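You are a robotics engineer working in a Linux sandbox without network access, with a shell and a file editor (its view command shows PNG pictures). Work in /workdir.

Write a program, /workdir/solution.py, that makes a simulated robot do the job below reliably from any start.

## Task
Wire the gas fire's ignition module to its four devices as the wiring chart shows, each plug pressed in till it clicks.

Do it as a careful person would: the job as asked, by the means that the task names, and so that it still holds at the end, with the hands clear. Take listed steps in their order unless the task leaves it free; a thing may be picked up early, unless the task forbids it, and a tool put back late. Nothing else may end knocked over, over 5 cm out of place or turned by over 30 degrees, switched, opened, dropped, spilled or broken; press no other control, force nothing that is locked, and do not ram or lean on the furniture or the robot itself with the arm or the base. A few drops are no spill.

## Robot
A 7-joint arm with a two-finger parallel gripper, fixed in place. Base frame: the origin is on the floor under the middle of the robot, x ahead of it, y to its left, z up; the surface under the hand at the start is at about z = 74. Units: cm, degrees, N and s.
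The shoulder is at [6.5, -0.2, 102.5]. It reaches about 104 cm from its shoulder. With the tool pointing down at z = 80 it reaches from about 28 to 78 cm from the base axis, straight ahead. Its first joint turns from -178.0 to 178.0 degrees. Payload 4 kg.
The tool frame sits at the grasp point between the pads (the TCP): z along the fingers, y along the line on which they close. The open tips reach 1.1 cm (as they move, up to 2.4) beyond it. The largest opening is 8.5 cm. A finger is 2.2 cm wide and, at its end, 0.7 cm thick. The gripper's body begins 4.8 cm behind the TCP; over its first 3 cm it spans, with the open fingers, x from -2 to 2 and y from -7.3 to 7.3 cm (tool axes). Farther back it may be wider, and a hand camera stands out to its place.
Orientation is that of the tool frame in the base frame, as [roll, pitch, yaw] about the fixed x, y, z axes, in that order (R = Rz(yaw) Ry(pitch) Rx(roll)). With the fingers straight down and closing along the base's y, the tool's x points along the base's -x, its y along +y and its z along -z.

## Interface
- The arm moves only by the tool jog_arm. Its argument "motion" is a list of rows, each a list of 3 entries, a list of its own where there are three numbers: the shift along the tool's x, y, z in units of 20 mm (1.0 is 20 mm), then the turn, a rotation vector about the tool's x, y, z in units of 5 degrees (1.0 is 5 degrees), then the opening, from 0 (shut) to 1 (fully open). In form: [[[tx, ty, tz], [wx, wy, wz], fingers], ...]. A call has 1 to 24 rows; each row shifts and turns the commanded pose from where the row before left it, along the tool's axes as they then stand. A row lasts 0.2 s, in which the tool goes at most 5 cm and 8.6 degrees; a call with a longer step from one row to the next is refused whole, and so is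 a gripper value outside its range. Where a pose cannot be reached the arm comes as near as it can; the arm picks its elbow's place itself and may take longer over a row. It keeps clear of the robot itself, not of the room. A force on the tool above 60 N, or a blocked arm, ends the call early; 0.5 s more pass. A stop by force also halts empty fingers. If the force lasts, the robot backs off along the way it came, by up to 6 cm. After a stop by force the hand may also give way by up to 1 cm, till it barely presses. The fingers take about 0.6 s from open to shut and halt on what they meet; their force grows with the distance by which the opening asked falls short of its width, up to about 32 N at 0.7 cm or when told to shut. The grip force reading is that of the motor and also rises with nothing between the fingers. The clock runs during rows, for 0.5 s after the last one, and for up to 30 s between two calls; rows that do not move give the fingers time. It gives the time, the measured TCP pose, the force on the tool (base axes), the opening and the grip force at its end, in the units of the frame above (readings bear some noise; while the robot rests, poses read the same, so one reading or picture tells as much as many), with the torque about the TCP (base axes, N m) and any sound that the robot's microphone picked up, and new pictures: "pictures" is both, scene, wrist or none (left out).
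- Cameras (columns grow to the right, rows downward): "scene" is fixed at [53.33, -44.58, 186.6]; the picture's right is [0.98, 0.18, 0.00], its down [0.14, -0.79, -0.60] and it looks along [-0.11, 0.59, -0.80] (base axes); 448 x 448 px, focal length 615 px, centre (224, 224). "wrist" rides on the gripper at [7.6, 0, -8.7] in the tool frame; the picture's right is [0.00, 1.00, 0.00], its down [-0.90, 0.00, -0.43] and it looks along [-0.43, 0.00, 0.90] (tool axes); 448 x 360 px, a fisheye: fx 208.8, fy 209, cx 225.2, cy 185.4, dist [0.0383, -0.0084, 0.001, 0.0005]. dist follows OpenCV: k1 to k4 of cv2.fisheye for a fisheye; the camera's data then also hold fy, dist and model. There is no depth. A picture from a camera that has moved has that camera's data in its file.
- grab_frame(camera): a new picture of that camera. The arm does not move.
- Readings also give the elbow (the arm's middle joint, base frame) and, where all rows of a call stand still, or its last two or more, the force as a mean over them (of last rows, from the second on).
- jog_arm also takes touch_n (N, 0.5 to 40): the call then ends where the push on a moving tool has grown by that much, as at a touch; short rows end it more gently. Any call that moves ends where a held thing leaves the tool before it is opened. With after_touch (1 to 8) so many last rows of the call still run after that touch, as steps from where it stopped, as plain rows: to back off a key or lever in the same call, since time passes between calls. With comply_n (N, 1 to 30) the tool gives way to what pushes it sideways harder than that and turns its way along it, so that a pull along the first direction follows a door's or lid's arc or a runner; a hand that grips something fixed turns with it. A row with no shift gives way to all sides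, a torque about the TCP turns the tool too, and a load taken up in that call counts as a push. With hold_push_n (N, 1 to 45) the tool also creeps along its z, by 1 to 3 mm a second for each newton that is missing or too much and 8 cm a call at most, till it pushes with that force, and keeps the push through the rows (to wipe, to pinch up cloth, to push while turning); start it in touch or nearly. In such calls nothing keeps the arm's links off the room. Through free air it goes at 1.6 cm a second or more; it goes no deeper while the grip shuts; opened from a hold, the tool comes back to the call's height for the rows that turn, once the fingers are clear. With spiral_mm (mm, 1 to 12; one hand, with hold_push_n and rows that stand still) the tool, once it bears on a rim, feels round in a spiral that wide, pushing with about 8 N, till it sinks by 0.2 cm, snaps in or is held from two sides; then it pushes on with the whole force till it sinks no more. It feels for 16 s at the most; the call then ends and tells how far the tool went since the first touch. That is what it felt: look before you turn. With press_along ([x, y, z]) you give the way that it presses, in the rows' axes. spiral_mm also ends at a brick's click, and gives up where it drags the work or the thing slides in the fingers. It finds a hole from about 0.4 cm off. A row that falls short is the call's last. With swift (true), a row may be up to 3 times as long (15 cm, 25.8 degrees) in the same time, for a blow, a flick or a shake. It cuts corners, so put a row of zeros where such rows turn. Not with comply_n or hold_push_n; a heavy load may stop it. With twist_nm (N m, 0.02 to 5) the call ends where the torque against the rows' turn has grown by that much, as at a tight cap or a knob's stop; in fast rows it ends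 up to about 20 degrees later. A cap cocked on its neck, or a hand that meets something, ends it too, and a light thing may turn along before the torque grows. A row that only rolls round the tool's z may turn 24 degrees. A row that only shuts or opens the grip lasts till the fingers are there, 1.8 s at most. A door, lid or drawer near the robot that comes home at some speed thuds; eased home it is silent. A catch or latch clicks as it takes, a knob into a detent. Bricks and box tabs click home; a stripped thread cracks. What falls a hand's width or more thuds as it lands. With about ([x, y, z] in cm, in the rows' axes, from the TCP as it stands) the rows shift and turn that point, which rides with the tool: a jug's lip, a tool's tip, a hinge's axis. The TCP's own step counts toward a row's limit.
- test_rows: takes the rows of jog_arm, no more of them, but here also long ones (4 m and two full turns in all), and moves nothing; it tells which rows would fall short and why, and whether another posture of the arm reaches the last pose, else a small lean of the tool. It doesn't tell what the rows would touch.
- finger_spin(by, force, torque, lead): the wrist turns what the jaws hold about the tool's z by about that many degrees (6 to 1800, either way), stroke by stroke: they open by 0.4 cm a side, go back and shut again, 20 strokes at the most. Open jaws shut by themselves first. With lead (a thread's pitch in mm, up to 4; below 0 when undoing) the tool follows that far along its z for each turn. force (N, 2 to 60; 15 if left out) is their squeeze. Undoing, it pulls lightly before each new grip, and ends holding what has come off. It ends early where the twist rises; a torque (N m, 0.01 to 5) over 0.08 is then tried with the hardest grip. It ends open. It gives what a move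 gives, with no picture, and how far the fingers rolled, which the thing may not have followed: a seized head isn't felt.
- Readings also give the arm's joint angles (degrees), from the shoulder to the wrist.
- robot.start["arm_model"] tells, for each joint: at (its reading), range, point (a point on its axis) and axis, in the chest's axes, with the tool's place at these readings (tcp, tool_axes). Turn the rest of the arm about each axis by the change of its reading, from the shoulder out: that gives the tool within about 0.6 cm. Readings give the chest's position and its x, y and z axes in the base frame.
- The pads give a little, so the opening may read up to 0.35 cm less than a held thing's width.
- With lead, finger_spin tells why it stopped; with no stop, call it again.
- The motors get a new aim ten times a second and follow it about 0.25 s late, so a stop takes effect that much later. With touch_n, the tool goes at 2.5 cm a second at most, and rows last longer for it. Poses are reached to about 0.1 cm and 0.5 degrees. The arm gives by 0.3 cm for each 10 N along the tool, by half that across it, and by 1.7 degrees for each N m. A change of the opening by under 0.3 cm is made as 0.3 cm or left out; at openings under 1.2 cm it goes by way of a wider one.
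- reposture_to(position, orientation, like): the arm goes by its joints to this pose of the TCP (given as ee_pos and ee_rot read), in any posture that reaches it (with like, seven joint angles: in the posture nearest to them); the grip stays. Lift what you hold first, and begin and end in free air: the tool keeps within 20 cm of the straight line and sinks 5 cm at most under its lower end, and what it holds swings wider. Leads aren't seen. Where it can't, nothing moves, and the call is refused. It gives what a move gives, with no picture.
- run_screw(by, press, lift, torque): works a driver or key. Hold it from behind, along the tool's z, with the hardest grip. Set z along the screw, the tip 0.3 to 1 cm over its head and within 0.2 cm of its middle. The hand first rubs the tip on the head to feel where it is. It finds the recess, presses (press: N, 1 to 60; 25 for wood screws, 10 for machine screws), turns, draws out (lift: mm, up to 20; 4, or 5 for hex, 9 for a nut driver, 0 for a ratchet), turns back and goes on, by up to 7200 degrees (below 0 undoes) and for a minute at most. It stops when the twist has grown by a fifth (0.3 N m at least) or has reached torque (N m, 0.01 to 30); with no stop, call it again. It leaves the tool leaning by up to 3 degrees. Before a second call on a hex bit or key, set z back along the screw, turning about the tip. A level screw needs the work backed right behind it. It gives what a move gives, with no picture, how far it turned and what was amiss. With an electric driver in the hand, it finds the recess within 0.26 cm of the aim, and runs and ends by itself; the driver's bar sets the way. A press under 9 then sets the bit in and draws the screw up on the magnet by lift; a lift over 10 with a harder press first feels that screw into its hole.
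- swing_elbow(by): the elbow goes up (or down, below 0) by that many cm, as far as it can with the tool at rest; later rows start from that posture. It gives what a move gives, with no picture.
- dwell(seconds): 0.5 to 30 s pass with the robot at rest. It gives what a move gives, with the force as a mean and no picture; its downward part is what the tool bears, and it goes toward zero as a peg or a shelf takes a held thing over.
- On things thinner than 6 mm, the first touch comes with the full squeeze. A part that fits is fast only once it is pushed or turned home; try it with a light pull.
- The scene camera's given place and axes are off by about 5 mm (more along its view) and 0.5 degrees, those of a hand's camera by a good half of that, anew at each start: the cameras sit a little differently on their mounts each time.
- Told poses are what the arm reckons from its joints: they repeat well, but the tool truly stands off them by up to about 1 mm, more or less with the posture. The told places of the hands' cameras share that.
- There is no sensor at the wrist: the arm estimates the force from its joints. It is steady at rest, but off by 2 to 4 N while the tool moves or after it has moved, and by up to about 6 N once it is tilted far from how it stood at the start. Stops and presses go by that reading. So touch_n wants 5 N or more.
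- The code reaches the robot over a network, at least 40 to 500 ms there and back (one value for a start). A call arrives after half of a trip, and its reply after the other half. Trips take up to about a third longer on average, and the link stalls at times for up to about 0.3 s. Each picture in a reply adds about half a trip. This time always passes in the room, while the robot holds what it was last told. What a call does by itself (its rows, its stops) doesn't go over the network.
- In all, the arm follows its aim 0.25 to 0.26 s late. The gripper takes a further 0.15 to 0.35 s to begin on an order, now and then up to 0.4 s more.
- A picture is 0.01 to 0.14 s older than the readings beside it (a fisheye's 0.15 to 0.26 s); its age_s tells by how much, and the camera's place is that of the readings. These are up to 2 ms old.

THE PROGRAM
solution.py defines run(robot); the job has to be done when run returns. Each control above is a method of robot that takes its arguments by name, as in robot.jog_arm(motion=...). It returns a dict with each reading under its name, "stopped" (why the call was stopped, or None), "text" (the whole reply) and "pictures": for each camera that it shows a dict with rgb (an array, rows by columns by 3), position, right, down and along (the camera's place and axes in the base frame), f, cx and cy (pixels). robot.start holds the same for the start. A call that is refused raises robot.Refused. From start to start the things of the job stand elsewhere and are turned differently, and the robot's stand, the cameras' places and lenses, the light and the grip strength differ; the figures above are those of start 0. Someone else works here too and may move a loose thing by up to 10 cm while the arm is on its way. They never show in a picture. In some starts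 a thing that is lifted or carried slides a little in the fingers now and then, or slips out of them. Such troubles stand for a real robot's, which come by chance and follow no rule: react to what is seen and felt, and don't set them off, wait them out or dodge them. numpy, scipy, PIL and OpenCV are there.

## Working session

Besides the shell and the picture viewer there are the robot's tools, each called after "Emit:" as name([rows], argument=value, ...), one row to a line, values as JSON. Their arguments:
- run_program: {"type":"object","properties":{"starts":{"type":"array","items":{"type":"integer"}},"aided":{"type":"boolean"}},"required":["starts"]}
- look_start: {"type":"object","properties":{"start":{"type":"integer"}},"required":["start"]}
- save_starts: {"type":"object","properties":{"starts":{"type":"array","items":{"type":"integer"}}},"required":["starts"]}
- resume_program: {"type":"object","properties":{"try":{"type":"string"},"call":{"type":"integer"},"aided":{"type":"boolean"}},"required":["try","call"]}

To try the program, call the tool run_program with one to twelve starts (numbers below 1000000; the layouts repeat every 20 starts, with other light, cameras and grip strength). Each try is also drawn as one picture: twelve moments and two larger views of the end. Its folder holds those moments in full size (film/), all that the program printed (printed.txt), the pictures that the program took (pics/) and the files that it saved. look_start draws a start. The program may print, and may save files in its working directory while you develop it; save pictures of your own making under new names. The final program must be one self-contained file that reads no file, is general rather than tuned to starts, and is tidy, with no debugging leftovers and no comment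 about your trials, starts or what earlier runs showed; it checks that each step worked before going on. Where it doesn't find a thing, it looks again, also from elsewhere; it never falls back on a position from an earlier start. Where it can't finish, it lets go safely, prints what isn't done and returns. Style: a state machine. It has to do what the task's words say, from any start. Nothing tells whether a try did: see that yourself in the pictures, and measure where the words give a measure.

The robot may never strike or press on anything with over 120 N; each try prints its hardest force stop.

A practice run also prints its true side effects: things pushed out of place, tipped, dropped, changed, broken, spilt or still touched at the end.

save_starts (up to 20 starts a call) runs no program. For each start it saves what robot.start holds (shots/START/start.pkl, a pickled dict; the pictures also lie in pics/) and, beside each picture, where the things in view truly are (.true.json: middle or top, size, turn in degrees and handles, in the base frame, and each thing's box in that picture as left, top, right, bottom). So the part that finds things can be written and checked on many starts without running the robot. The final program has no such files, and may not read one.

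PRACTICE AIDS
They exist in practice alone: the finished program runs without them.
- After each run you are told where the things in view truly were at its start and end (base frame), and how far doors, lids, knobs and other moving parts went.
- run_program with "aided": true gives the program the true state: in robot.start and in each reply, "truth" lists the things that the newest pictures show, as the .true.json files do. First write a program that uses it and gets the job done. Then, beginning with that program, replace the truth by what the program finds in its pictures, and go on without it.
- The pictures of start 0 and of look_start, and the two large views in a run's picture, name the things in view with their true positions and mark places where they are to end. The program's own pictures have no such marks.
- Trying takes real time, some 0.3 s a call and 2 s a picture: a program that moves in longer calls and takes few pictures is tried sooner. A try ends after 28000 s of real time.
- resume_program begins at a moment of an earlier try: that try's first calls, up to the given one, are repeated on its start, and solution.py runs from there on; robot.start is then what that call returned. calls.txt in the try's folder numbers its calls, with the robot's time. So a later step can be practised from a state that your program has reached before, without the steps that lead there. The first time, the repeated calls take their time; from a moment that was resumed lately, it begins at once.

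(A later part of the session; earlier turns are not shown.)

```bash
cd /workdir && cat src/c_arm.py src/d_plan.py
```

```text
# ---------------------------------------------------------------- the arm

class Arm:
    """Moves the tool through poses and keeps the latest readings."""

    def __init__(self, robot):
        self.robot = robot
        model = robot.start["arm_model"]
        self.shoulder = np.array([*model["point"][0][:2], model["point"][1][2]]) + robot.start["chest position"]
        self.opening = FULL_OPENING
        self.heard = ""
        self._read(robot.start)
        self.aim = self.position, self.axes

    def _read(self, reply):
        self.reply = reply
        self.position = np.array(reply["ee_pos"], float)
        self.axes = Rotation.from_euler("xyz", reply["ee_rot"], degrees=True).as_matrix()
        self.width = reply["gripper_width"]
        self.force = np.array(reply.get("mean force", reply["contact_force"]), float)
        self.joints = np.array(reply["joint angles"], float)
        self.heard += " ".join(line for line in reply["text"].splitlines() if line.startswith("heard"))

    def bearing(self, place):
        return heading(place - self.shoulder)

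    def unwound(self, azimuth, place, near=0.0):
        """That azimuth, give or take whole turns, with the last joint nearest to an angle."""
        middle = self.bearing(place) + near
        return middle + wrap(azimuth - middle)

    @property
    def pose(self):
        azimuth = self.unwound(heading(self.axes[:, 1]) + 90.0, self.position, self.joints[6])
        fingers = self.axes[:, 2]
        return Pose(self.position, azimuth, np.degrees(np.arctan2(fingers @ level(azimuth), -fingers[2])))

    def slack(self, pose):
        """Degrees that the elbow and the wrist have left before their ends, the elbow near its top."""
        fingers = pose.axes[..., 2]
        wrist = pose.p - HAND_LENGTH * fingers - self.shoulder
        span = np.linalg.norm(wrist, axis=-1, keepdims=True)
        bend = np.degrees(np.arccos(np.clip(
            (span[..., 0] ** 2 - UPPER_ARM ** 2 - FOREARM ** 2) / (2 * UPPER_ARM * FOREARM), -1, 1)))
        line = wrist / span
        up = unit(UP - line * line[..., 2:])
        ahead = (UPPER_ARM ** 2 - FOREARM ** 2 + span ** 2) / (2 * span)
        out = np.sqrt(np.maximum(UPPER_ARM ** 2 - ahead ** 2, 0))
        forearms = [unit(wrist - ahead * line - out * (up * np.cos(a) + np.cross(line, up) * np.sin(a)))
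                    for a in (-0.5, 0.0, 0.5)]
        flex = np.degrees(np.arccos(np.clip(np.max([(f * fingers).sum(-1) for f in forearms], axis=0), -1, 1)))
        return np.minimum(np.minimum(145.0 - bend, bend - 12.0), 117.0 - flex)

    def _rows(self, poses, start, step, turn):
        (p, axes), last, rows = start, self.pose._replace(p=start[0]), []
        for pose in poses:
            swing = np.hypot(pose.azimuth - last.azimuth, pose.tilt - last.tilt)
            count = max(1, int(np.ceil(max(np.linalg.norm(pose.p - last.p) / step, swing / turn))))
            for k in range(1, count + 1):
                via = last.towards(pose, k / count)
                spin = np.degrees(Rotation.from_matrix(axes.T @ via.axes).as_rotvec())
                rows.append([(axes.T @ (via.p - p) / 2).tolist(), (spin / 5).tolist(),
                             self.opening / FULL_OPENING])
                p, axes = via.p, via.axes
            last = pose
        return rows, (p, axes)

    def move(self, *poses, step=3.5, rest=0, picture="none", pressing=False, **options):
        """Goes through the poses and tells why it stopped early, if it did.

        It starts from where the tool is or, when pressing, from where it was last told to be."""
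        rows, self.aim = self._rows(poses, self.aim if pressing else (self.position, self.axes), step, 7.0)
        rows += [[[0, 0, 0], [0, 0, 0], self.opening / FULL_OPENING]] * (rest if picture == "none" else max(rest, 2))
        size = int(np.ceil(len(rows) / np.ceil(len(rows) / 24)))
        for k in range(0, len(rows), size):
            self._read(self.robot.jog_arm(motion=rows[k:k + size], **options,
                                          pictures=picture if k + size >= len(rows) else "none"))
            if self.reply["stopped"]:
                self.aim = self.position, self.axes
                return self.reply["stopped"]
        return None

    def miss(self, pose):
        turn = np.degrees(Rotation.from_matrix(self.axes.T @ pose.axes).magnitude())
        return max(np.linalg.norm(self.position - pose.p), turn / 8)

    def go(self, *poses, within=0.6, **options):
        """Like move, but the last pose has to be reached."""
        for attempt in range(3):
            stopped = self.move(*(poses if attempt == 0 else poses[-1:]), **options)
            if stopped:
                raise Setback(stopped)
            if self.miss(poses[-1]) < within:
                return
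        if self.miss(poses[-1]) > 0.6:
            raise Setback("a pose is out of reach")

    def grip(self, opening, picture="none"):
        self.opening = float(np.clip(opening, 0, FULL_OPENING))
        return self.move(rest=3, pressing=True, picture=picture)

    def can_reach(self, *poses):
        rows, _ = self._rows(poses, (self.position, self.axes), 60.0, 60.0)
        return len(rows) <= 24 and "row" not in str(self.robot.test_rows(motion=rows).get("would fall short", ""))

    def straighten(self):
        """Brings the elbow back to its top; the tool has to point down, in free air."""
        if abs(self.joints[2]) < 35 and abs(self.joints[4]) < 60 and self.joints[5] > 0:
            return
        bearing = float(self.bearing(self.position))
        like = [bearing, 20.0, 0.0, 90.0, 0.0, 70.0, float(wrap(self.pose.azimuth - bearing))]
        try:
            self._read(self.robot.reposture_to(position=self.reply["ee_pos"],
                                               orientation=self.reply["ee_rot"], like=like))
        except self.robot.Refused:
            return
        self.aim = self.position, self.axes



# ---------------------------------------------------------------- planning

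Pick = namedtuple("Pick", "pose opening cost")
Seat = namedtuple("Seat", "place azimuth straight cost")
Route = namedtuple("Route", "socket plug start seats cost")


class Grip(namedtuple("Grip", "centre angle")):
    """A plug in the jaws: its middle in the tool frame, and its angle from the fingers."""

    @property
    def axes(self):
        return plug_axes(0.0, self.angle - 90.0, 180.0)

    @property
    def tip(self):
        return self.centre + PIN_TIP * self.axes[:, 0]

    @property
    def reserve(self):
        """How far the plug's front stands out beyond the pads."""
        return (self.centre - [PAD_HALF, 0, PAD_TIP]) @ self.axes[:, 0] + BODY_HALF[0]

    def plug(self, colour, arm):
        return Plug(colour, arm.position + arm.axes @ self.centre, arm.axes @ self.axes, 0.0)

    def lying(self, place, azimuth):
        return Pose.placing(self.centre, place, azimuth, 90.0 - self.angle)

    def standing(self, place, azimuth):
        return Pose.placing(self.tip, place, azimuth, -self.angle)


def lowest_corner(tilt):
    return np.array([-PAD_HALF * np.sign(tilt), 0.0, PAD_TIP])


def pad_pose(place, azimuth, tilt, lift=0.2):
    """The pads round a plug that lies flat at a place, their lowest corner lift over its underside."""
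    lean = np.sin(np.radians(tilt))
    height = lift - BODY_HALF[2] + PAD_HALF * abs(lean)
    return Pose.placing([0, 0, PAD_TIP], place + height * UP + 0.15 * lean * level(azimuth), azimuth, tilt)


USUAL_GRIP = Grip(-pad_pose(np.zeros(3), 0.0, GRIP_TILT).p @ tool_axes(0.0, GRIP_TILT), 90.0 - GRIP_TILT)


class Scene:
    """What lies about, as one round of pictures shows it."""

    def __init__(self, views, board, filled):
        self.views, self.board = views, board
        self.filled = {socket: colour for socket, colour in filled.items() if self.stands_in(socket, colour)}
        loose = [colour for colour in COLOURS if list(self.filled.values()).count(colour) < 2]
        self.plugs = [plug for colour in loose for plug in find_plugs(views, board, colour, self.filled)]

    def stands_in(self, socket, colour):
        """Whether a plug of that colour stands in the socket."""
        points = self.board.socket(socket) + np.outer([0.7, 1.5, 2.3], UP)
        covers = [view.cover(colour, points, 0.35).min() for view in self.views if view.shows(points).all()]
        return len(covers) < 2 or np.median(covers) > 0.4

    def cable(self, points, colours=COLOURS):
        """How surely a lead passes through each point."""
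        return np.max([agreed_cover(self.views, colour, points, 0.2)[0] for colour in colours], axis=0)

    def covered(self, socket):
        """Whether a lead lies on the socket."""
        around = np.arange(-0.8, 0.81, 0.2)
        return self.cable(self.board.socket(socket) + grid(around, around, [0.2, 0.5, 0.8])).max() > 0.5

    def others(self, plug):
        return [other for other in self.plugs if np.linalg.norm(other.centre - plug.centre) > 0.8]

    def plug_gap(self, points, apart_from):
        """From points to the nearest other loose plug."""
        spines = [plug.along(np.linspace(-1.8, 1.8, 5)) for plug in self.others(apart_from)]
        if not spines:
            return np.full(points.shape[:-1], 99.0)
        return np.linalg.norm(points[..., None, :] - np.concatenate(spines), axis=-1).min(-1) - 0.75

    def other_end(self, plug):
        """Where a plug's lead comes from, and whether it is plugged in there."""
        for socket, colour in self.filled.items():
            if colour == plug.colour:
                return self.board.socket(socket), True
        return next((other.centre for other in self.others(plug) if other.colour == plug.colour),
                    plug.along(-15.0)), False


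def plan_picks(scene, arm, plug):
    """Ways to take a plug from above, the best first."""
    board, picks = scene.board, []
    table = board.origin[2]
    azimuth = arm.unwound(heading(plug.direction), plug.centre)
    spin = Rotation.from_rotvec(np.radians(plug.dip) * level(azimuth + 90.0))
    for tilt in (0.0, -12.0, 12.0, -25.0, 25.0, -40.0):
        if not -26 < tilt + plug.dip < GRIP_TILT + 3:
            continue
        for opening, slide, lift in grid([3.0, 2.3], [-0.15, -0.6, 0.4], [0.22, 0.55]).reshape(-1, 3):
            flat = pad_pose(np.zeros(3), azimuth, tilt + plug.dip, lift)
            pose = Pose(plug.along(slide) + spin.apply(flat.p), azimuth, tilt)
            pose = pose.shifted(max(table + 0.2 - pose.point(lowest_corner(tilt))[2], 0) * UP)
            across = np.linspace(0.85, opening / 2 + 0.75, 5)
            tips = pose.p + grid(np.linspace(-PAD_HALF, PAD_HALF, 5), np.r_[across, -across],
                                 [PAD_TIP]).reshape(-1, 3) @ pose.axes.T
            room = min(board.hand_clearance(pose, scene.filled), board.distance(tips, scene.filled).min() + 0.5)
            slack = min(arm.slack(pose), arm.slack(pose.shifted(4 * UP)))
            if room < 0.5 or slack < 2:
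                continue
            under = tips * [1, 1, 0] + (table + 0.2) * UP
            cables = np.mean((scene.cable(under) > 0.5) & (tips[:, 2] < table + 0.5))
            cost = (abs(tilt) / 25 + abs(slide + 0.15) + 3 * (lift - 0.22) + (3.0 - opening) + 15 * cables
                    + 12 * max(0.2 - scene.plug_gap(tips, plug).min(), 0) + 3 * max(1.5 - room, 0)
                    + 0.3 * max(15 - slack, 0))
            picks.append(Pick(pose, opening, cost))
    return sorted(picks, key=lambda pick: pick.cost)


def plan_leans(scene, arm, socket, grip, straight):
    """Azimuths in which the hand could press a plug into a socket, and what each costs.

    straight is the azimuth, whole turns counted, at which the lead would leave without a bend."""
    board = scene.board
    place = board.socket(socket)
    azimuth = arm.bearing(place) + np.arange(-165.0, 166.0, 7.5)
    pose = grip.standing(place - UP, azimuth)
    slack = np.minimum(arm.slack(pose), arm.slack(pose.shifted(8 * UP)))
    room = board.hand_clearance(pose, scene.filled)
    centres = hand_centres(pose)
    crowd = sum((np.linalg.norm(centres - board.socket(k) - 7 * UP, axis=-1) - HAND[:, 3] < 3).sum(1)
                for k in scene.filled)
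    cost = 0.25 * np.maximum(15 - slack, 0) + 2 * np.maximum(1.5 - room, 0) + 0.25 * crowd
    cost[(slack < 3) | (room < 0.3)] = np.inf
    bend = np.abs(azimuth - np.asarray(straight)[..., None])
    return azimuth, cost + bend / 150 + (np.maximum(bend - 70, 0) / 45) ** 2


def plan_seats(scene, arm, plug, start, socket):
    """Clear spots of the table, and headings, at which the hand can lean back; the best first.

    start is the pose in which the plug is taken. The plug must not be turned so that its lead winds."""
    board = scene.board
    source, tethered = scene.other_end(plug)
    options = grid(np.arange(10.0, 28.1, 1.5), np.arange(-36.0, 36.1, 2.0), np.arange(0.0, 360.0, 15.0)).reshape(-1, 3)
    place = board.world(np.c_[options[:, :2], np.full(len(options), BODY_HALF[2])])
    azimuth = arm.unwound(board.azimuth + options[:, 2], place)
    leaning = pad_pose(place, azimuth, GRIP_TILT)
    slack = np.min([arm.slack(leaning), arm.slack(leaning.shifted(6 * UP)),
                    arm.slack(pad_pose(place, azimuth, 0.0))], axis=0)
    keep = (slack > 6) & (np.abs(azimuth - arm.bearing(place)) < 155)
    keep &= (np.linalg.norm(place - plug.centre, axis=1) < 12) | (np.linalg.norm(place - board.socket(socket), axis=1) < 27)
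    if tethered:
        keep &= np.linalg.norm(place - 5.0 * level(azimuth) - source, axis=1) < TETHER - 2
    place, azimuth, slack = place[keep], azimuth[keep], slack[keep]
    room = np.min([board.hand_clearance(pad_pose(place, azimuth, tilt), scene.filled)
                   for tilt in (0.0, 30.0, GRIP_TILT)], axis=0)
    foot = grid(np.arange(-3.6, 3.1, 0.6), np.arange(-1.8, 1.9, 0.6)).reshape(-1, 2)
    foot = (place[:, None] + foot[:, :1] * level(azimuth)[:, None]
            + foot[:, 1:] * level(azimuth + 90.0)[:, None] - 0.45 * UP)
    own = np.linalg.norm(foot - plug.along(-1.5), axis=-1) < 6.0
    others = [colour for colour in COLOURS if colour != plug.colour]
    clutter = (scene.cable(foot, others) > 0.35).sum(1) + 0.5 * ((scene.cable(foot, [plug.colour]) > 0.35) & ~own).sum(1)
    bend = wrap(start.azimuth - heading(plug.centre - source))
    straight = start.azimuth - bend + wrap(heading(place - source) - heading(plug.centre - source))
    at_socket = straight + wrap(heading(board.socket(socket) - source) - heading(place - source))
    leans, lean_cost = plan_leans(scene, arm, socket, USUAL_GRIP, at_socket)
    cost = (2.0 * np.minimum(clutter, 5) + 4 * np.maximum(1.5 - scene.plug_gap(foot, plug).min(1), 0)
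            + 0.04 * np.linalg.norm(place - plug.centre, axis=1) + ((azimuth - straight - 0.7 * bend) / 50) ** 2
            + 0.08 * np.maximum(np.linalg.norm(place - board.socket(socket), axis=1) - 19, 0)
            + 0.3 * np.maximum(9 - np.linalg.norm(place - source, axis=1), 0)
            + 0.15 * np.maximum(20 - slack, 0) + np.maximum(2.0 - room, 0)
            + 0.2 * np.maximum(14 - board.local(place)[:, 0], 0)
            + (lean_cost + np.abs(leans - azimuth[:, None]) / 200).min(1))
    cost[room < 0.8] = np.inf
    return [Seat(place[k], azimuth[k], at_socket[k], cost[k]) for k in np.argsort(cost)[:200] if np.isfinite(cost[k])]


def plan_routes(scene, arm, socket, colour):
    """Ways from the table to a socket, for each plug of its colour and each winding of the wrist."""
    for plug in scene.plugs:
        picks = plan_picks(scene, arm, plug) if plug.colour == colour else []
        for turns in (-360.0, 0.0, 360.0) if picks else ():
            start = picks[0].pose._replace(azimuth=picks[0].pose.azimuth + turns)
            wound = abs(start.azimuth - arm.bearing(start.p))
            seats = plan_seats(scene, arm, plug, start, socket) if wound < 190 else []
            if seats:
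                far = np.linalg.norm(plug.centre - scene.board.socket(socket))
                cost = picks[0].cost + seats[0].cost + max(wound - 165, 0) / 8 + 0.03 * far
                yield Route(socket, plug, start, seats, cost)
```

```bash
cd /workdir && cat src/e_job.py; cat build.sh; cat dev/debug.py; cat dev/pre.py; cat dev/ih.py
```

```text
# ---------------------------------------------------------------- the job

class Job:
    """A state machine: each state is a method that returns the next one."""
    MAX_TRIES = 8

    def __init__(self, robot):
        self.robot, self.arm = robot, Arm(robot)
        self.board, self.mount, self.scene = None, np.zeros(6), None
        self.wanted = {socket: colour for colour, row in zip(COLOURS, CHART_ROWS) for socket in row}
        self.filled = {}
        self.tries = dict.fromkeys(SOCKET_ORDER, 0)
        self.route = self.plug = self.pick = self.seat = self.grip = self.face = self.lean = None
        self.way_back, self.regrips = [], 0

    def run(self):
        state = self.find_board
        while state is not None:
            try:
                state = state()
            except (Setback, self.robot.Refused) as trouble:
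                print(f"{state.__name__}: {trouble}")
                state = self.recover if state != self.recover else None

    # -- helpers

    def view(self):
        return View(self.arm.reply["pictures"]["wrist"], self.mount)

    def over(self, u, v, h, turn=0.0, tilt=0.0):
        """A pose over the table, drawn towards the robot as far as the arm needs it."""
        place = self.board.world([u, v, h])
        while True:
            pose = Pose(place, self.arm.unwound(self.board.azimuth + turn, place), tilt)
            if self.arm.slack(pose) > 10 or np.linalg.norm((place - self.arm.shoulder)[:2]) < 45:
                return pose
            place = place - level(self.arm.bearing(place))

    def rise(self):
        """Up to the travelling height, the fingers pointing down."""
        now = self.arm.pose
        u, v, h = self.board.local(now.p)
        if h < TRAVEL_H - 1:
            top = self.over(min(u, 22.0), v, TRAVEL_H)._replace(azimuth=now.azimuth)
            self.arm.move(now.shifted(min(8.0, TRAVEL_H - h) * UP), top)

    def holding(self):
        return self.arm.opening == 0 and 0.9 < self.arm.width < 2.1

    def depth(self):
        """How far the held plug's pin reaches below the face of its socket."""
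        return self.board.socket(self.route.socket)[2] - self.arm.pose.point(self.grip.tip)[2]

    # -- states

    def find_board(self):
        for camera in ("scene", "wrist"):
            self.board = find_board(View(self.robot.start["pictures"][camera]))
            if self.board:
                return self.measure_board
        return self.finish

    def measure_board(self):
        self.rise()
        self.arm.go(self.over(12, 0, TRAVEL_H))
        self.arm.straighten()
        pictures = []
        for place in ((2, 10, 15, -75, 10), (2, -2, 15, -80, -10), (0, -14, 14, 0, 0), (3, 12, 14, 0, -15),
                      (2, 2, 15, 80, -10), (2, -12, 15, 75, 10)):
            pose = self.over(*place)
            if self.arm.slack(pose) < 5:
                pose = pose._replace(tilt=0.0)
            self.arm.move(pose, picture="wrist")
            pictures.append(self.arm.reply["pictures"]["wrist"])
        result = calibrate(pictures, self.board)
        if result is None:
            return self.finish
        self.board, self.mount = result
        return self.survey

    def survey(self):
        self.arm.opening = FULL_OPENING
        self.rise()
        side = 1 if self.board.local(self.arm.position)[1] > 0 else -1
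        views = []
        for u, v in ((-1, 11), (-1, -11), (14, -21), (12, 0), (14, 21)):
            self.arm.move(self.over(u, v * side, TRAVEL_H), step=4.5, picture="wrist")
            views.append(self.view())
        self.arm.straighten()
        self.scene = Scene(views, self.board, self.filled)
        self.filled = self.scene.filled
        return self.choose

    def choose(self):
        waiting = [k for k in SOCKET_ORDER if k not in self.filled and self.tries[k] < self.MAX_TRIES]
        if not waiting:
            return self.finish
        best, least = None, np.inf
        for rank, socket in enumerate(waiting):
            handicap = 4.0 * rank + 2.0 * self.tries[socket] + 20.0 * self.scene.covered(socket)
            for route in plan_routes(self.scene, self.arm, socket, self.wanted[socket]) if handicap < least else ():
                if handicap + route.cost < least:
                    best, least = route, handicap + route.cost
        if best is None:
            self.tries[waiting[0]] += 1
            raise Setback("no plug to take")
        self.route, self.way_back, self.regrips = best, [], 0
        self.tries[best.socket] += 1
        return self.approach

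    def approach(self):
        arm, (_, plug, start, seats, _) = self.arm, self.route
        u, v, _ = self.board.local(start.p)
        arm.opening = 5.0
        hover = start.shifted(4.5 * UP)
        arm.go(self.over(min(u, 24.0), v, TRAVEL_H)._replace(azimuth=start.azimuth), hover.shifted(4 * UP), hover,
               picture="wrist")
        plug, _ = fit_plug([self.view()] + [view for view in self.scene.views if view.shows(plug.centre)],
                           plug, shift=(0.4, 0.4, 0.3), turn=(20.0, 8.0, 8.0))
        if plug.match < 0.55:
            raise Setback("the plug is no longer there")
        self.plug = settled(plug, self.board)
        picks = plan_picks(self.scene, arm, self.plug)
        if not picks:
            raise Setback("no way to take the plug")
        pose = picks[0].pose
        pose = pose._replace(azimuth=start.azimuth + wrap(pose.azimuth - start.azimuth))
        self.pick = picks[0]._replace(pose=pose)
        for self.seat in seats[:40:4]:
            place, azimuth = self.seat.place, self.seat.azimuth
            if arm.can_reach(pose, pose.shifted(4 * UP), pad_pose(place + 3 * UP, azimuth, 0.0),
                             *(pad_pose(place, azimuth, tilt) for tilt in (0.0, 30.0, GRIP_TILT)),
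                             pad_pose(place + 6 * UP, azimuth, GRIP_TILT)):
                return self.take
        raise Setback("the arm cannot follow the plan")

    def take(self):
        arm, pose = self.arm, self.pick.pose
        arm.opening = self.pick.opening
        arm.go(pose.shifted(2.0 * UP), rest=2, within=0.12)
        if arm.move(pose, step=0.5, touch_n=7) and arm.position[2] > pose.p[2] + 0.45:
            raise Setback("the fingers landed on something")
        arm.grip(0)
        if not self.holding():
            raise Setback("the jaws missed the plug")
        self.grip = Grip(arm.axes.T @ (self.plug.centre - arm.position) * [1, 0, 1],
                         90.0 - arm.pose.tilt - self.plug.dip)
        return self.set_down

    def set_down(self):
        arm, seat, now = self.arm, self.seat, self.arm.pose
        down = self.grip.lying(seat.place, seat.azimuth)
        down = down.shifted(max(self.board.origin[2] + 0.2 - down.point(lowest_corner(down.tilt))[2], 0) * UP)
        way = np.linspace(now.point(self.grip.centre), seat.place, 12) + 2.5 * UP
        lift = 3.0 if self.board.distance(way, self.filled).min() > 2.5 else 9.5
        height = max(now.p[2] + 1.0, down.p[2] + lift)
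        arm.go(now.shifted((height - now.p[2]) * UP), down.shifted((height - down.p[2]) * UP), down.shifted(1.5 * UP),
               step=2.5, within=0.3)
        if not self.holding():
            raise Setback("the plug slipped out")
        if arm.move(down, step=0.5, touch_n=7) and arm.position[2] > down.p[2] + 0.9:
            raise Setback("the plug landed on something")
        return self.lean_back

    def lean_back(self):
        arm, seat = self.arm, self.seat
        self.regrips += 1
        if self.regrips > 5:
            raise Setback("the plug will not sit well in the jaws")
        arm.grip(max(arm.width, 1.3) + 0.4)
        first = arm.pose.tilt
        arm.go(*(pad_pose(seat.place, seat.azimuth, tilt)
                 for tilt in np.linspace(first, GRIP_TILT, int(abs(GRIP_TILT - first) / 7) + 2)), within=0.15)
        arm.grip(0, picture="wrist")
        return self.check_grip

    def check_grip(self):
        arm, seat = self.arm, self.seat
        flat = Plug(self.plug.colour, seat.place, plug_axes(seat.azimuth, 0.0), 0.0)
        face = top_face(self.view(), flat)
        if face is None or arm.width < 0.3:
            raise Setback("the plug is not in the jaws")
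        ahead = face[0] - FACE_FRONT
        self.grip = Grip(arm.axes.T @ (flat.along(ahead) - arm.position) * [1, 0, 1], 90.0 - arm.pose.tilt)
        if not (0.25 < self.grip.reserve < 1.25 and abs(face[2]) < 0.15 and self.holding() and arm.width < 1.5):
            self.seat = seat._replace(place=flat.along(np.clip(ahead, -1.5, 1.5)))
            return self.lean_back
        self.face = face - [ahead, ahead, 0.0]
        return self.carry

    def carry(self):
        arm, now, grip = self.arm, self.arm.pose, self.grip
        place = self.board.socket(self.route.socket)
        azimuths, costs = plan_leans(self.scene, arm, self.route.socket, grip, self.seat.straight)
        costs += np.abs(azimuths - now.azimuth) / 200
        for self.lean in azimuths[np.argsort(costs)[:min(12, np.isfinite(costs).sum())]]:
            lifted = now.shifted(4 * UP)
            midway = (lifted.point(grip.tip) + place) / 2
            midway[2] = place[2] + 5.5
            way = [lifted, Pose.placing(grip.tip, midway, (now.azimuth + self.lean) / 2, 0.0),
                   grip.standing(place + 5.5 * UP, self.lean)]
            if arm.can_reach(*way, grip.standing(place - 1.8 * UP, self.lean)):
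                break
        else:
            raise Setback("the arm cannot bring the plug to its socket")
        self.way_back = way[::-1]
        arm.go(*way, step=2.5)
        return self.aim

    def aim(self):
        arm = self.arm
        arm.go(self.grip.standing(self.board.socket(self.route.socket) + 1.5 * UP, self.lean),
               step=1.0, within=0.1, picture="wrist")
        face = top_face(self.view(), self.grip.plug(self.plug.colour, arm)) if self.holding() else None
        if face is None:
            raise Setback("the plug slipped out")
        front, rear, side = face - self.face
        slide = front if abs(front - rear) < 0.25 else min(front, rear, key=abs)
        self.grip = self.grip._replace(centre=self.grip.centre + self.grip.axes @ [slide, 1.4 * side, 0.0])
        if not 0.15 < self.grip.reserve < 1.6 or abs(side) > 0.25:
            print("aim: the plug has slid in the jaws")
            return self.bring_back
        return self.press

    def press(self):
        arm = self.arm
        arm.heard = ""
        for ahead, aside in FEELING_PATTERN:
            place = (self.board.socket(self.route.socket) + ahead * level(self.lean) + aside * level(self.lean + 90.0))
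            hover = self.grip.standing(place + 0.8 * UP, self.lean)
            arm.go(hover._replace(p=np.array([*arm.position[:2], hover.p[2]])), hover, step=0.6, rest=2, within=0.1)
            idle = arm.force[2]
            arm.move(hover.shifted(-1.5 * UP), step=0.3, touch_n=7)
            most = 0.0
            for _ in range(10):
                arm.move(hover._replace(p=arm.aim[0] - 0.3 * UP), pressing=True, rest=2)
                force = arm.force[2] - idle
                if "snap" in arm.heard and force > min(max(most + 6, 20), 45):
                    self.filled[self.route.socket] = self.plug.colour
                    return self.let_go
                if "snap" not in arm.heard:
                    most = force
                    if force > 48 or (force > 12 and self.depth() < 0.25):
                        break
            if self.depth() > 0.25:
                print("press: no click")
                return self.bring_back
        print("press: the pin finds no hole")
        return self.bring_back

    def let_go(self):
        arm = self.arm
        arm.move(arm.pose, pressing=True)
        arm.grip(2.2)
        now = arm.pose
        arm.move(now.shifted(-5.0 * now.axes[:, 2]), step=0.8, touch_n=8)
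        return self.survey

    def bring_back(self):
        arm, way, self.way_back = self.arm, self.way_back, []
        nearest = int(np.argmin([np.linalg.norm(pose.p - arm.position) for pose in way]))
        arm.go(arm.pose.shifted(1.5 * UP), *way[nearest:], step=2.5)
        self.regrips += 1
        return self.set_down

    def recover(self):
        arm = self.arm
        if arm.opening == 0 and arm.width > 0.2 and self.way_back:
            return self.bring_back
        arm.grip(max(arm.opening, 3.0))
        arm.move(arm.pose.shifted(3 * UP))
        return self.survey

    def finish(self):
        for socket in SOCKET_ORDER:
            if socket not in self.filled:
                print(f"Not done: the {self.wanted[socket]} plug is not in the {SOCKET_NAMES[socket]} socket.")
        return None


def settled(plug, board):
    """A plug that is measured as nearly flat on the table lies flat on it."""
    if abs(plug.dip) > 6 or board.local(plug.centre)[2] > BODY_HALF[2] + 0.2:
        return plug
    centre = np.array([*plug.centre[:2], board.origin[2] + BODY_HALF[2]])
    return plug._replace(centre=centre, axes=plug_axes(heading(plug.direction), 0.0))


def run(robot):
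    Job(robot).run()
#!/bin/bash
cd /workdir; cat src/*.py > solution.py
if [ "$1" != final ]; then cat dev/debug.py >> solution.py; echo "VERBOSE=${1:-0}" >> solution.py; [ -n "$2" ] && cat $2 >> solution.py; fi
python3 -c "import solution"


# ================= dev only
import pickle as _pk, time as _tm
np.set_printoptions(precision=2, suppress=True, linewidth=200)
class _Log:
    def __init__(s, robot):
        s._r=robot; s.start=robot.start; s.Refused=robot.Refused; s.n=0; s.truth=robot.start.get('truth',[]); s.log=[]; s.state=''
    def __getattr__(s,name):
        f=getattr(s._r,name)
        def call(**kw):
            s.n+=1
            r=f(**kw)
            if r.get('truth'): s.truth=r['truth']
            s.log.append((s.n,name,s.state,{k:v for k,v in kw.items()},{k:v for k,v in r.items() if k!='pictures'},{c:{k:v for k,v in p.items() if k!='rgb'} for c,p in r.get('pictures',{}).items()}))
            if name=='test_rows':
                if 'row' in str(r.get('would fall short','')): print('      #%d test: %s'%(s.n,r['text'][:140]))
            elif 'ee_pos' in r:
                extra=[l for l in r['text'].split('\n') if l.split(':')[0] not in _KNOWN]
                if VERBOSE or ((extra or r['stopped']) and not (s.state=='press' and all('heard: snap' in l or 'as much as was asked' in l for l in extra))):
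                    print('      #%d %s t=%.0f p=%s F=%s w=%.2f J=%s %s'%(s.n,name[:4],r['time'],np.array(r['ee_pos']),np.array(r.get('mean force',r['contact_force'])),r['gripper_width'],np.round(r['joint angles']).astype(int),' | '.join(extra)[:220]))
            return r
        return call
_KNOWN=['time','ee_pos','ee_rot','contact_force','mean force','torque','gripper_width','grip_force','joint angles','elbow','chest position','chest axes',"joints allow a turn about the tool's z of",'pictures']
def _tdir(t):
    y,k=np.radians([t['yaw'],t['tilt']]); return np.array([np.sin(y)*np.sin(k),-np.cos(y)*np.sin(k),-np.cos(k)])
def _near(L,colour,c):
    ts=[t for t in L.truth if t['name']==colour+' plug']
    return min(ts,key=lambda t:np.linalg.norm(t['centre']-c)) if ts else None
def _cmp(job,L,p):
    t=_near(L,p.colour,p.centre); s='%s %s az%.0f dip%.0f m%.2f'%(p.colour[0],job.board.local(p.centre),wrap(heading(p.direction)-job.board.azimuth),p.dip,p.match)
    if t: s+=' | err %s ang %.0f tilt %s'%(p.centre-t['centre'],np.degrees(np.arccos(np.clip(_tdir(t)@p.direction,-1,1))),t['tilt'])
    return s
def _after(job,L,name):
    b=job.board
    if name=='measure_board': print('  board',b.origin,round(b.azimuth,2),job.mount[:3],np.degrees(job.mount[3:]))
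    if name=='survey':
        for p in job.scene.plugs:
            t=_near(L,p.colour,p.centre)
            if VERBOSE or (t and (np.linalg.norm(p.centre-t['centre'])>.35 or _tdir(t)@p.direction<.97)): print('   ',_cmp(job,L,p))
        for t in L.truth:
            if 'plug' in t['name']:
                q=b.local(np.array(t['centre']))
                seated=abs(q[0])<.4 and abs(q[2]-5)<.25 and t['tilt']<5
                if not seated and not any(np.linalg.norm(p.centre-t['centre'])<1 for p in job.scene.plugs): print('    MISSED',t['name'],q,t['yaw'],t['tilt'])
    if name=='survey':
        print('    t=%.0f filled'%job.arm.reply['time'],sorted(job.filled),'covered',[k for k in range(8) if k not in job.filled and job.scene.covered(k)],'h',[(t['name'][0],round(t['centre'][2]-79,1),t['tilt']) for t in L.truth if 'plug' in t['name'] and abs(b.local(np.array(t['centre']))[0])<.6 and t['tilt']<30 and (abs(t['centre'][2]-79)>.05 or t['tilt']>3)])
    if name=='approach' and job.pick is not None:
        r=job.route
        print('  SOCKET',r.socket,'try',job.tries[r.socket],_cmp(job,L,job.plug),'cost %.1f'%r.cost)
        print('    pick tilt %.0f open %.1f cost %.1f az %.0f; seat %s az %.0f straight %.0f cost %.1f'%(job.pick.pose.tilt,job.pick.opening,job.pick.cost,job.pick.pose.azimuth-b.azimuth,b.local(job.seat.place)[:2],job.seat.azimuth-b.azimuth,job.seat.straight-b.azimuth,job.seat.cost))
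    if name in('check_grip','aim'):
        a=job.arm; g=job.grip.plug(job.plug.colour,a); t=_near(L,job.plug.colour,g.centre)
        face=top_face(job.view(),g) if 'wrist' in a.reply.get('pictures',{}) else None
        print('    %s #%d: w %.2f reserve %.2f face %s'%(name,L.n,a.width,job.grip.reserve,face),('true off %s tilt %s'%(g.axes.T@(t['centre']-g.centre),t['tilt']) if t else ''),'lean %.0f'%(job.lean-b.azimuth) if name=='aim' else '')
    if name=='press':
        print('    press:',' '.join('%.2f/%.0f%s'%(job.board.socket(job.route.socket)[2]-(np.array(r['ee_pos'])+Rotation.from_euler('xyz',r['ee_rot'],degrees=True).apply(job.grip.tip))[2],r.get('mean force',r['contact_force'])[2],('!' if 'heard' in r['text'] else '')+('s' if r['stopped'] else '')) for n,_,st,_,r,_ in L.log if n>L.first and 'ee_pos' in r))
def run(robot):
    import functools
    L=_Log(robot); job=Job(L); t0=_tm.time()
    def wrapstate(name):
        f=getattr(job,name)
        @functools.wraps(f)
        def g():
            L.state=name; L.first=L.n
            if VERBOSE or name in('survey','recover'): print('[%s] #%d'%(name,L.n))
            try: return f()
            finally:
                try: _after(job,L,name)
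                except Exception as e: print('dbg',repr(e))
        setattr(job,name,g)
    for n in STATES:
        if hasattr(job,n): wrapstate(n)
    try:
        if 'PRE' in globals(): PRE(job)
        job.run()
        if job.board is not None:
            for t in L.truth:
                if 'plug' in t['name']: print('END',t['name'],job.board.local(np.array(t['centre'])),t['tilt'])
    finally:
        _pk.dump(dict(log=L.log,board=None if job.board is None else (*job.board.origin,job.board.azimuth),mount=job.mount),open('log.pkl','wb'))
        print('RESULT filled',len(job.filled),'tries',list(job.tries.values()),'real %.0f'%(_tm.time()-t0))
STATES='find_board measure_board read_chart survey choose approach take set_down lean_back carry check_grip aim bring_back press let_go inspect recover finish fetch clear_socket'.split()
def PRE(job): Job.MAX_TRIES=3
import sys,pickle,glob,cv2,numpy as np
sys.path.insert(0,'/workdir'); sys.path.insert(0,'/workdir/dev')
import solution as S, lib0
np.set_printoptions(precision=2,suppress=True,linewidth=200)
def load(run):
    d=glob.glob(f'/workdir/runs/{run:03d}_*')[0] if isinstance(run,int) else '/workdir/runs/'+run
    D=pickle.load(open(d+'/log.pkl','rb'))
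    files=sorted(glob.glob(d+'/pics/*_wrist.png'))
    pics=[(f,lib0.loadpic(f)) for f in files]
    out=[];k=1
    for n,name,state,kw,r,p in D['log']:
        if 'wrist' in p:
            c=[i for i in range(k,len(pics)) if np.allclose(pics[i][1]['position'],p['wrist']['position'],atol=.011)]
            if not c: continue
            k=c[0]+1
            pic=dict(p['wrist'],rgb=pics[c[0]][1]['rgb'])
            out.append(dict(n=n,state=state,r=r,pic=pic,file=pics[c[0]][0][-13:-10]))
    return D,out
def tool(r): return np.array(r['ee_pos']),S.Rotation.from_euler('xyz',r['ee_rot'],degrees=True).as_matrix()
if __name__=='__main__':
    D,out=load(8); ims=[]
    for o in out:
        if o['state']!='lean_back': continue
        p,A=tool(o['r']); v=S.View(o['pic'],D['mount'])
        t=min([t for t in o['r']['truth'] if 'plug' in t['name']],key=lambda t:np.linalg.norm(t['centre']-p-3*A[:,2]))
        col=t['name'].split()[0]; d=S._tdir(t)
        g=S.Plug(col,np.array([*t['centre'][:2],74.65]),S.plug_axes(S.heading(d),0),0)
        g,_=S.fit_plug([v],g,shift=(1,.3,.002),turn=(5,.05,.05),margin=1.3)
        K=7; crop=lambda im:cv2.resize(im[165:265,205:245],None,fx=K,fy=K,interpolation=cv2.INTER_NEAREST)
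        a=crop((255*(v.rgb[...,::-1]/255.)**.7).astype(np.uint8)); b=crop(np.dstack([(255*v.mask(col)).astype(np.uint8)]*3))
        C=S.grid([-1,1],[-1,1],[-1,1]).reshape(-1,3)*S.BODY_HALF
        px=(v.project(g.centre+C@g.axes.T)+.5-[205,165])*K
        for im in (a,b):
            for i in range(8):
                for j in range(i):
                    if (C[i]!=C[j]).sum()==1: cv2.line(im,tuple(px[i].astype(int)),tuple(px[j].astype(int)),(255,0,255),1)
            for s in (S.PIN_TIP,S.SLEEVE_END): cv2.circle(im,tuple(((v.project(g.along(s))+.5-[205,165])*K).astype(int)),3,(255,0,255),-1)
        ims.append(np.vstack([a,b])); print(o['file'],g.centre-t['centre'])
    cv2.imwrite('/workdir/v/a.png',np.hstack(ims[:7]))
```

View /workdir/start0/pics/000_scene.png

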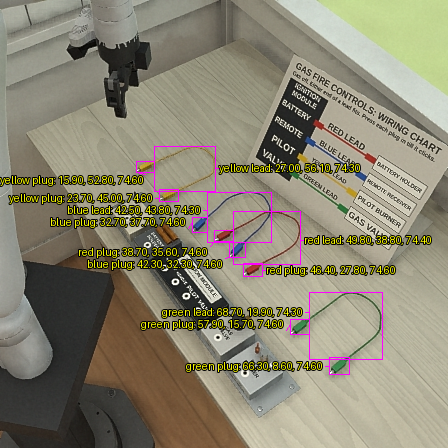

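```bash
cd /workdir && ls runs; cat runs/009_start1/printed.txt | cut -c1-220 | head -150; ls runs/009_start1
```

```text
002_start1
003_start2
004_start7
005_start2
006_start2
007_start2
008_start2
009_start1
009_start2
010_start1
011_start1
012_start1
  board [39.86 18.55 74.13] 44.82 [-0.11  0.09 -0.48] [-0.06  0.33  0.11]
[survey] #7
    t=37 filled [] covered [] h []
  SOCKET 6 try 1 g [ 17.93 -31.01   0.63] az179 dip0 m0.91 | err [ 0.03 -0.01  0.16] ang 0 tilt 90 cost 2.7
    pick tilt 0 open 3.0 cost 0.9 az -181; seat [ 16. -30.] az -120 straight -200 cost 1.6
    check_grip #24: w 1.33 reserve 1.60 face [ 1.5  -1.32 -0.33] true off [ 0.1  -0.22 -0.06] tilt 90 
    check_grip #27: w 1.33 reserve 1.53 face [ 1.5  -1.33 -0.09] true off [ 0.13 -0.05 -0.06] tilt 90 
    check_grip #30: w 1.33 reserve 1.57 face [ 1.5  -1.35 -0.06] true off [ 0.14 -0.1  -0.06] tilt 90 
    check_grip #33: w 1.33 reserve 1.62 face [ 1.5  -1.33 -0.23] true off [ 0.15 -0.15 -0.06] tilt 90 
    check_grip #36: w 1.33 reserve 1.57 face [ 1.5  -1.35 -0.17] true off [ 0.12 -0.11 -0.06] tilt 90 
lean_back: the plug will not sit well in the jaws
[recover] #36
[survey] #38
    t=110 filled [] covered [] h []
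  SOCKET 6 try 2 g [ 13.84 -33.78   0.63] az-153 dip0 m0.91 | err [ 0.08 -0.05  0.16] ang 0 tilt 90 cost 1.8
    pick tilt 0 open 3.0 cost 0.4 az -153; seat [ 14.5 -30. ] az -120 straight -200 cost 1.0
    check_grip #55: w 1.33 reserve 1.62 face [ 1.5  -1.32 -0.26] true off [ 0.16 -0.13 -0.06] tilt 90 
    check_grip #58: w 1.33 reserve 1.57 face [ 1.5  -1.34 -0.02] true off [ 0.14 -0.02 -0.06] tilt 90 
    check_grip #61: w 1.33 reserve 1.62 face [ 1.5  -1.33 -0.17] true off [ 0.18 -0.12 -0.06] tilt 90 
    check_grip #64: w 1.28 reserve 1.55 face [ 1.5  -1.35  0.05] true off [ 0.17  0.01 -0.06] tilt 90 
    check_grip #67: w 1.33 reserve 1.61 face [ 1.5  -1.35 -0.05] true off [ 0.15 -0.03 -0.06] tilt 90 
lean_back: the plug will not sit well in the jaws
[recover] #67
[survey] #69
    t=180 filled [] covered [] h []
  SOCKET 6 try 3 g [ 12.33 -33.77   0.63] az-152 dip0 m0.92 | err [ 0.01 -0.02  0.16] ang 0 tilt 90 cost 1.7
    pick tilt 0 open 3.0 cost 0.0 az -152; seat [ 14.5 -30. ] az -120 straight -199 cost 1.0
    check_grip #86: w 1.33 reserve 1.57 face [ 1.5  -1.33 -0.13] true off [ 0.11 -0.09 -0.06] tilt 90 
    check_grip #89: w 1.33 reserve -1.02 face [ 1.51 -0.71  0.02] true off [ 2.9  -0.25 -0.06] tilt 90 
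    check_grip #92: w 0.55 reserve 2.43 face [ 1.5  -1.4   0.13] true off [ 0.1   0.11 -0.06] tilt 93 
    check_grip #95: w 0.61 reserve 2.34 face [ 1.5  -1.38  0.32] true off [ 0.03  0.15 -0.06] tilt 93 
    check_grip #98: w 0.64 reserve 2.39 face [ 1.5  -1.37  0.35] true off [-0.07  0.19  0.14] tilt 91 
lean_back: the plug will not sit well in the jaws
[recover] #98
[survey] #100
    t=257 filled [] covered [] h []
  SOCKET 5 try 1 g [ 12.47 -32.04   0.63] az-167 dip0 m0.89 | err [-0.01 -0.09  0.16] ang 0 tilt 90 cost 2.5
    pick tilt 0 open 3.0 cost 0.9 az -167; seat [ 16. -30.] az -120 straight -217 cost 1.7
    check_grip #117: w 1.33 reserve 1.55 face [ 1.5  -1.33 -0.12] true off [ 0.21 -0.06 -0.06] tilt 90 
    check_grip #120: w 1.33 reserve 1.64 face [ 1.5  -1.34 -0.12] true off [ 0.16 -0.07 -0.06] tilt 90 
    check_grip #123: w 1.33 reserve 1.60 face [ 1.5  -1.32 -0.25] true off [ 0.16 -0.2  -0.06] tilt 90 
    check_grip #126: w 1.33 reserve 1.58 face [ 1.5  -1.35 -0.11] true off [ 0.13 -0.07 -0.06] tilt 90 
    check_grip #129: w 1.33 reserve 1.58 face [ 1.5  -1.34 -0.21] true off [ 0.18 -0.13 -0.06] tilt 90 
lean_back: the plug will not sit well in the jaws
[recover] #129
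[survey] #131
    t=329 filled [] covered [] h []
  SOCKET 5 try 2 g [ 13.73 -33.88   0.63] az-151 dip0 m0.91 | err [ 0.08 -0.1   0.16] ang 0 tilt 90 cost 2.5
    pick tilt 0 open 3.0 cost 0.0 az -151; seat [ 16. -30.] az -120 straight -217 cost 1.6
    check_grip #148: w 1.33 reserve 1.62 face [ 1.5  -1.34 -0.14] true off [ 0.09 -0.11 -0.06] tilt 90 
    check_grip #151: w 1.33 reserve 1.53 face [ 1.51 -1.32 -0.07] true off [ 0.17 -0.04 -0.06] tilt 90 
    check_grip #154: w 1.33 reserve 1.59 face [ 1.5  -1.34 -0.11] true off [ 0.1  -0.03 -0.06] tilt 90 
    check_grip #157: w 1.33 reserve 1.58 face [ 1.5  -1.33 -0.11] true off [ 0.15 -0.03 -0.06] tilt 90 
    check_grip #160: w 1.33 reserve 1.59 face [ 1.5  -1.34 -0.  ] true off [ 0.08  0.02 -0.06] tilt 90 
lean_back: the plug will not sit well in the jaws
[recover] #160
[survey] #162
    t=408 filled [] covered [] h []
  SOCKET 5 try 3 g [ 13.91 -33.74   0.63] az-150 dip0 m0.91 | err [0.11 0.02 0.16] ang 0 tilt 90 cost 2.5
    pick tilt 0 open 3.0 cost 0.0 az -150; seat [ 16. -30.] az -120 straight -217 cost 1.6
    check_grip #179: w 1.33 reserve 1.59 face [ 1.5  -1.33 -0.3 ] true off [ 0.18 -0.21 -0.06] tilt 90 
    check_grip #182: w 1.33 reserve 1.59 face [ 1.5  -1.33 -0.11] true off [ 0.14 -0.11 -0.06] tilt 90 
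    check_grip #185: w 1.33 reserve 1.57 face [ 1.5  -1.34 -0.1 ] true off [ 0.17 -0.09 -0.06] tilt 90 
    check_grip #188: w 1.33 reserve 1.58 face [ 1.5  -1.32 -0.11] true off [ 0.13 -0.1  -0.06] tilt 90 
    check_grip #191: w 1.33 reserve 1.57 face [ 1.5  -1.35 -0.09] true off [ 0.13 -0.06 -0.06] tilt 90 
lean_back: the plug will not sit well in the jaws
[recover] #191
[survey] #193
    t=482 filled [] covered [] h []
  SOCKET 1 try 1 r [ 20.68 -13.2    0.63] az-179 dip0 m0.95 | err [ 0.03 -0.04  0.16] ang 1 tilt 90 cost 2.9
    pick tilt 0 open 3.0 cost 0.0 az -179; seat [20.5 14. ] az 30 straight 143 cost 1.9
    check_grip #211: w 1.28 reserve -0.04 face [ 1.5  -1.22 -0.06] true off [ 0.13 -0.01  0.14] tilt 81 
    check_grip #214: w 1.28 reserve 0.14 face [ 1.5  -1.26 -0.07] true off [0.06 0.   0.24] tilt 82 
    check_grip #217: w 1.33 reserve 0.34 face [ 1.5  -1.26 -0.08] true off [ 0.05 -0.01  0.24] tilt 81 
    aim #220: w 1.33 reserve 0.26 face [ 1.5  -1.24 -0.1 ] true off [ 0.08 -0.08  0.22] tilt 8 lean 117
    press: -0.80/2 0.15/1s 0.34/3 0.39/9 0.44/15 0.54/22 0.58/25 0.64/29 1.18/25! 1.26/30 1.39/35 1.38/43
[survey] #235
    r [17.87 -1.56  0.64] az-40 dip-0 m0.96 | err [ 0.03 -0.06  0.17] ang 179 tilt 90
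    t=581 filled [1] covered [] h [('r', 0.1, 2)]
  SOCKET 2 try 1 r [17.86 -1.54  0.63] az-40 dip-0 m0.95 | err [ 0.01 -0.05  0.16] ang 180 tilt 90 cost 0.9
    pick tilt 0 open 3.0 cost 0.0 az -40; seat [17.5 -2. ] az -60 straight -90 cost 0.4
    check_grip #252: w 1.33 reserve 1.01 face [ 1.5  -1.37  0.03] true off [ 0.06  0.1  -0.06] tilt 90 
    aim #255: w 1.33 reserve 0.99 face [ 1.5  -1.34 -0.06] true off [ 0.14 -0.04 -0.06] tilt 1 lean -89
    press: -0.77/-1 0.42/-2s 0.42/5 0.54/8 0.80/9 0.99/13! 1.01/20
[survey] #265
    t=644 filled [1, 2] covered [] h [('r', 0.1, 2)]
  SOCKET 0 try 1 b [18.05  7.44  0.63] az-159 dip0 m0.95 | err [ 0.12 -0.05  0.16] ang 1 tilt 90 cost 2.7
    pick tilt 0 open 3.0 cost 0.0 az -159; seat [19. 28.] az -15 straight 161 cost 1.9
    check_grip #283: w 1.28 reserve 0.85 face [ 1.49 -1.53 -0.09] true off [-0.12  0.1   0.34] tilt 92 
    aim #287: w 1.28 reserve 0.69 face [ 1.5  -1.43 -0.09] true off [ 0.03 -0.11  0.35] tilt 5 lean 138
    press: -0.84/-0 -0.84/-0 0.11/1s 0.11/6 0.11/13 -0.19/-1 -0.80/-1 0.11/1s 0.11/8 0.10/15 -0.21/-0 -0.79/-0 0.32/-1s 0.31/5 0.45/9 0.53/14 0.59/19 1.00/17! 0.99/24 1.00/30
[survey] #310
    b [ 7.32 18.88  1.01] az-100 dip-0 m0.87 | err [ 0.04 -0.    0.24] ang 179 tilt 90
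    t=740 filled [0, 1, 2] covered [] h [('r', 0.1, 2), ('b', 0.1, 3)]
  SOCKET 7 try 1 y [21.99 32.78  0.63] az162 dip0 m0.94 | err [0.15 0.01 0.16] ang 1 tilt 90 cost 5.8
    pick tilt 0 open 3.0 cost 1.0 az 162; seat [ 23.5 -10. ] az 15 straight -105 cost 3.0
    check_grip #328: w 1.36 reserve 1.62 face [ 1.5  -1.39 -0.52] true off [ 0.16 -0.29 -0.06] tilt 90 
    check_grip #331: w 1.33 reserve 1.32 face [ 1.5  -1.37  0.01] true off [ 0.17  0.   -0.06] tilt 90 
    check_grip #334: w 1.33 reserve 1.35 face [ 1.5  -1.37  0.  ] true off [ 0.19  0.04 -0.06] tilt 90 
    check_grip #337: w 1.33 reserve 1.30 face [ 1.5  -1.39 -0.04] true off [ 0.16 -0.03 -0.06] tilt 90 
    check_grip #340: w 1.33 reserve 1.18 face [ 1.5  -1.38  0.02] true off [ 0.19 -0.03 -0.06] tilt 90 
    aim #345: w 1.33 reserve 1.11 face [ 1.49 -1.32 -0.04] true off [ 0.23 -0.07 -0.2 ] tilt 2 lean -109
    press: -0.81/-0 0.33/5 0.44/11 0.49/13 0.92/12! 0.96/17 0.97/20
[survey] #355
    b [ 7.34 18.87  1.  ] az-101 dip0 m0.89 | err [0.07 0.01 0.23] ang 179 tilt 90
    t=840 filled [0, 1, 2, 7] covered [] h [('r', 0.1, 2), ('b', 0.1, 3)]
  SOCKET 4 try 1 y [12.09  3.28  0.85] az63 dip8 m0.86 | err [ 0.12 -0.1   0.08] ang 0 tilt 82 cost 1.8
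    pick tilt 0 open 3.0 cost 0.0 az 63; seat [17.5 -6. ] az 60 straight 90 cost 1.4
    check_grip #371: w 1.36 reserve 1.64 face [ 1.48 -1.28 -0.65] true off [ 0.22 -0.46  0.04] tilt 89 
    check_grip #374: w 1.36 reserve 1.62 face [ 1.5  -1.37 -0.51] true off [ 0.26 -0.29 -0.06] tilt 90 
    check_grip #377: w 1.36 reserve 1.64 face [ 1.5  -1.37 -0.53] true off [ 0.23 -0.39 -0.06] tilt 89 
    check_grip #380: w 1.28 reserve 1.28 face [ 1.5  -1.37 -0.03] true off [ 0.24  0.01 -0.06] tilt 90 
    check_grip #383: w 1.28 reserve 0.91 face [ 1.5  -1.38 -0.02] true off [ 0.23  0.01 -0.06] tilt 90 
    aim #386: w 1.33 reserve 0.85 face [ 1.5  -1.32 -0.09] true off [ 0.27 -0.02 -0.14] tilt 1 lean 11
    press: -0.76/-3 -0.87/-3 -0.75/-2 0.23/-3s 0.23/2 0.26/8 0.36/12 0.68/14! 0.81/16 0.84/22
[survey] #399
    b [ 7.34 18.83  1.04] az-100 dip-2 m0.89 | err [ 0.09 -0.02  0.27] ang 178 tilt 90
    t=920 filled [0, 1, 2, 4, 7] covered [] h [('r', 0.1, 2), ('b', 0.1, 3)]
choose: no plug to take
[recover] #405
[survey] #407
    b [ 7.35 18.84  1.02] az-100 dip-0 m0.86 | err [ 0.09 -0.    0.25] ang 179 tilt 90
    t=935 filled [0, 1, 2, 4, 7] covered [] h [('r', 0.1, 2), ('b', 0.1, 3)]
choose: no plug to take
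[recover] #412
[survey] #414
    b [ 7.33 18.87  1.  ] az-101 dip-0 m0.86 | err [0.06 0.   0.23] ang 179 tilt 90
    t=950 filled [0, 1, 2, 4, 7] covered [] h [('r', 0.1, 2), ('b', 0.1, 3)]
choose: no plug to take
[recover] #419
[survey] #421
    b [ 7.33 18.87  1.03] az-101 dip0 m0.87 | err [0.06 0.   0.26] ang 179 tilt 90
    t=965 filled [0, 1, 2, 4, 7] covered [] h [('r', 0.1, 2), ('b', 0.1, 3)]
Not done: the green plug is not in the gas valve socket.
Not done: the green plug is not in the module VALVE socket.
Not done: the blue plug is not in the module REMOTE socket.
END red plug [0.05 6.37 4.87] 0
END red plug [-0.05 13.65  4.97] 2
END blue plug [ 7.29 18.91  0.77] 90
END blue plug [-0.   22.49  4.97] 3
END yellow plug [  0.06 -22.41   4.87] 1
END yellow plug [ 0.   -2.04  4.87] 1
END green plug [ 18.09 -19.74   0.47] 90
END green plug [ 13.96 -33.82   0.47] 90
RESULT filled 5 tries [3, 3, 1, 1, 1, 3, 1, 1] real 1105
calls.txt
film
film.png
log.pkl
pics
printed.txt
solution.py
```

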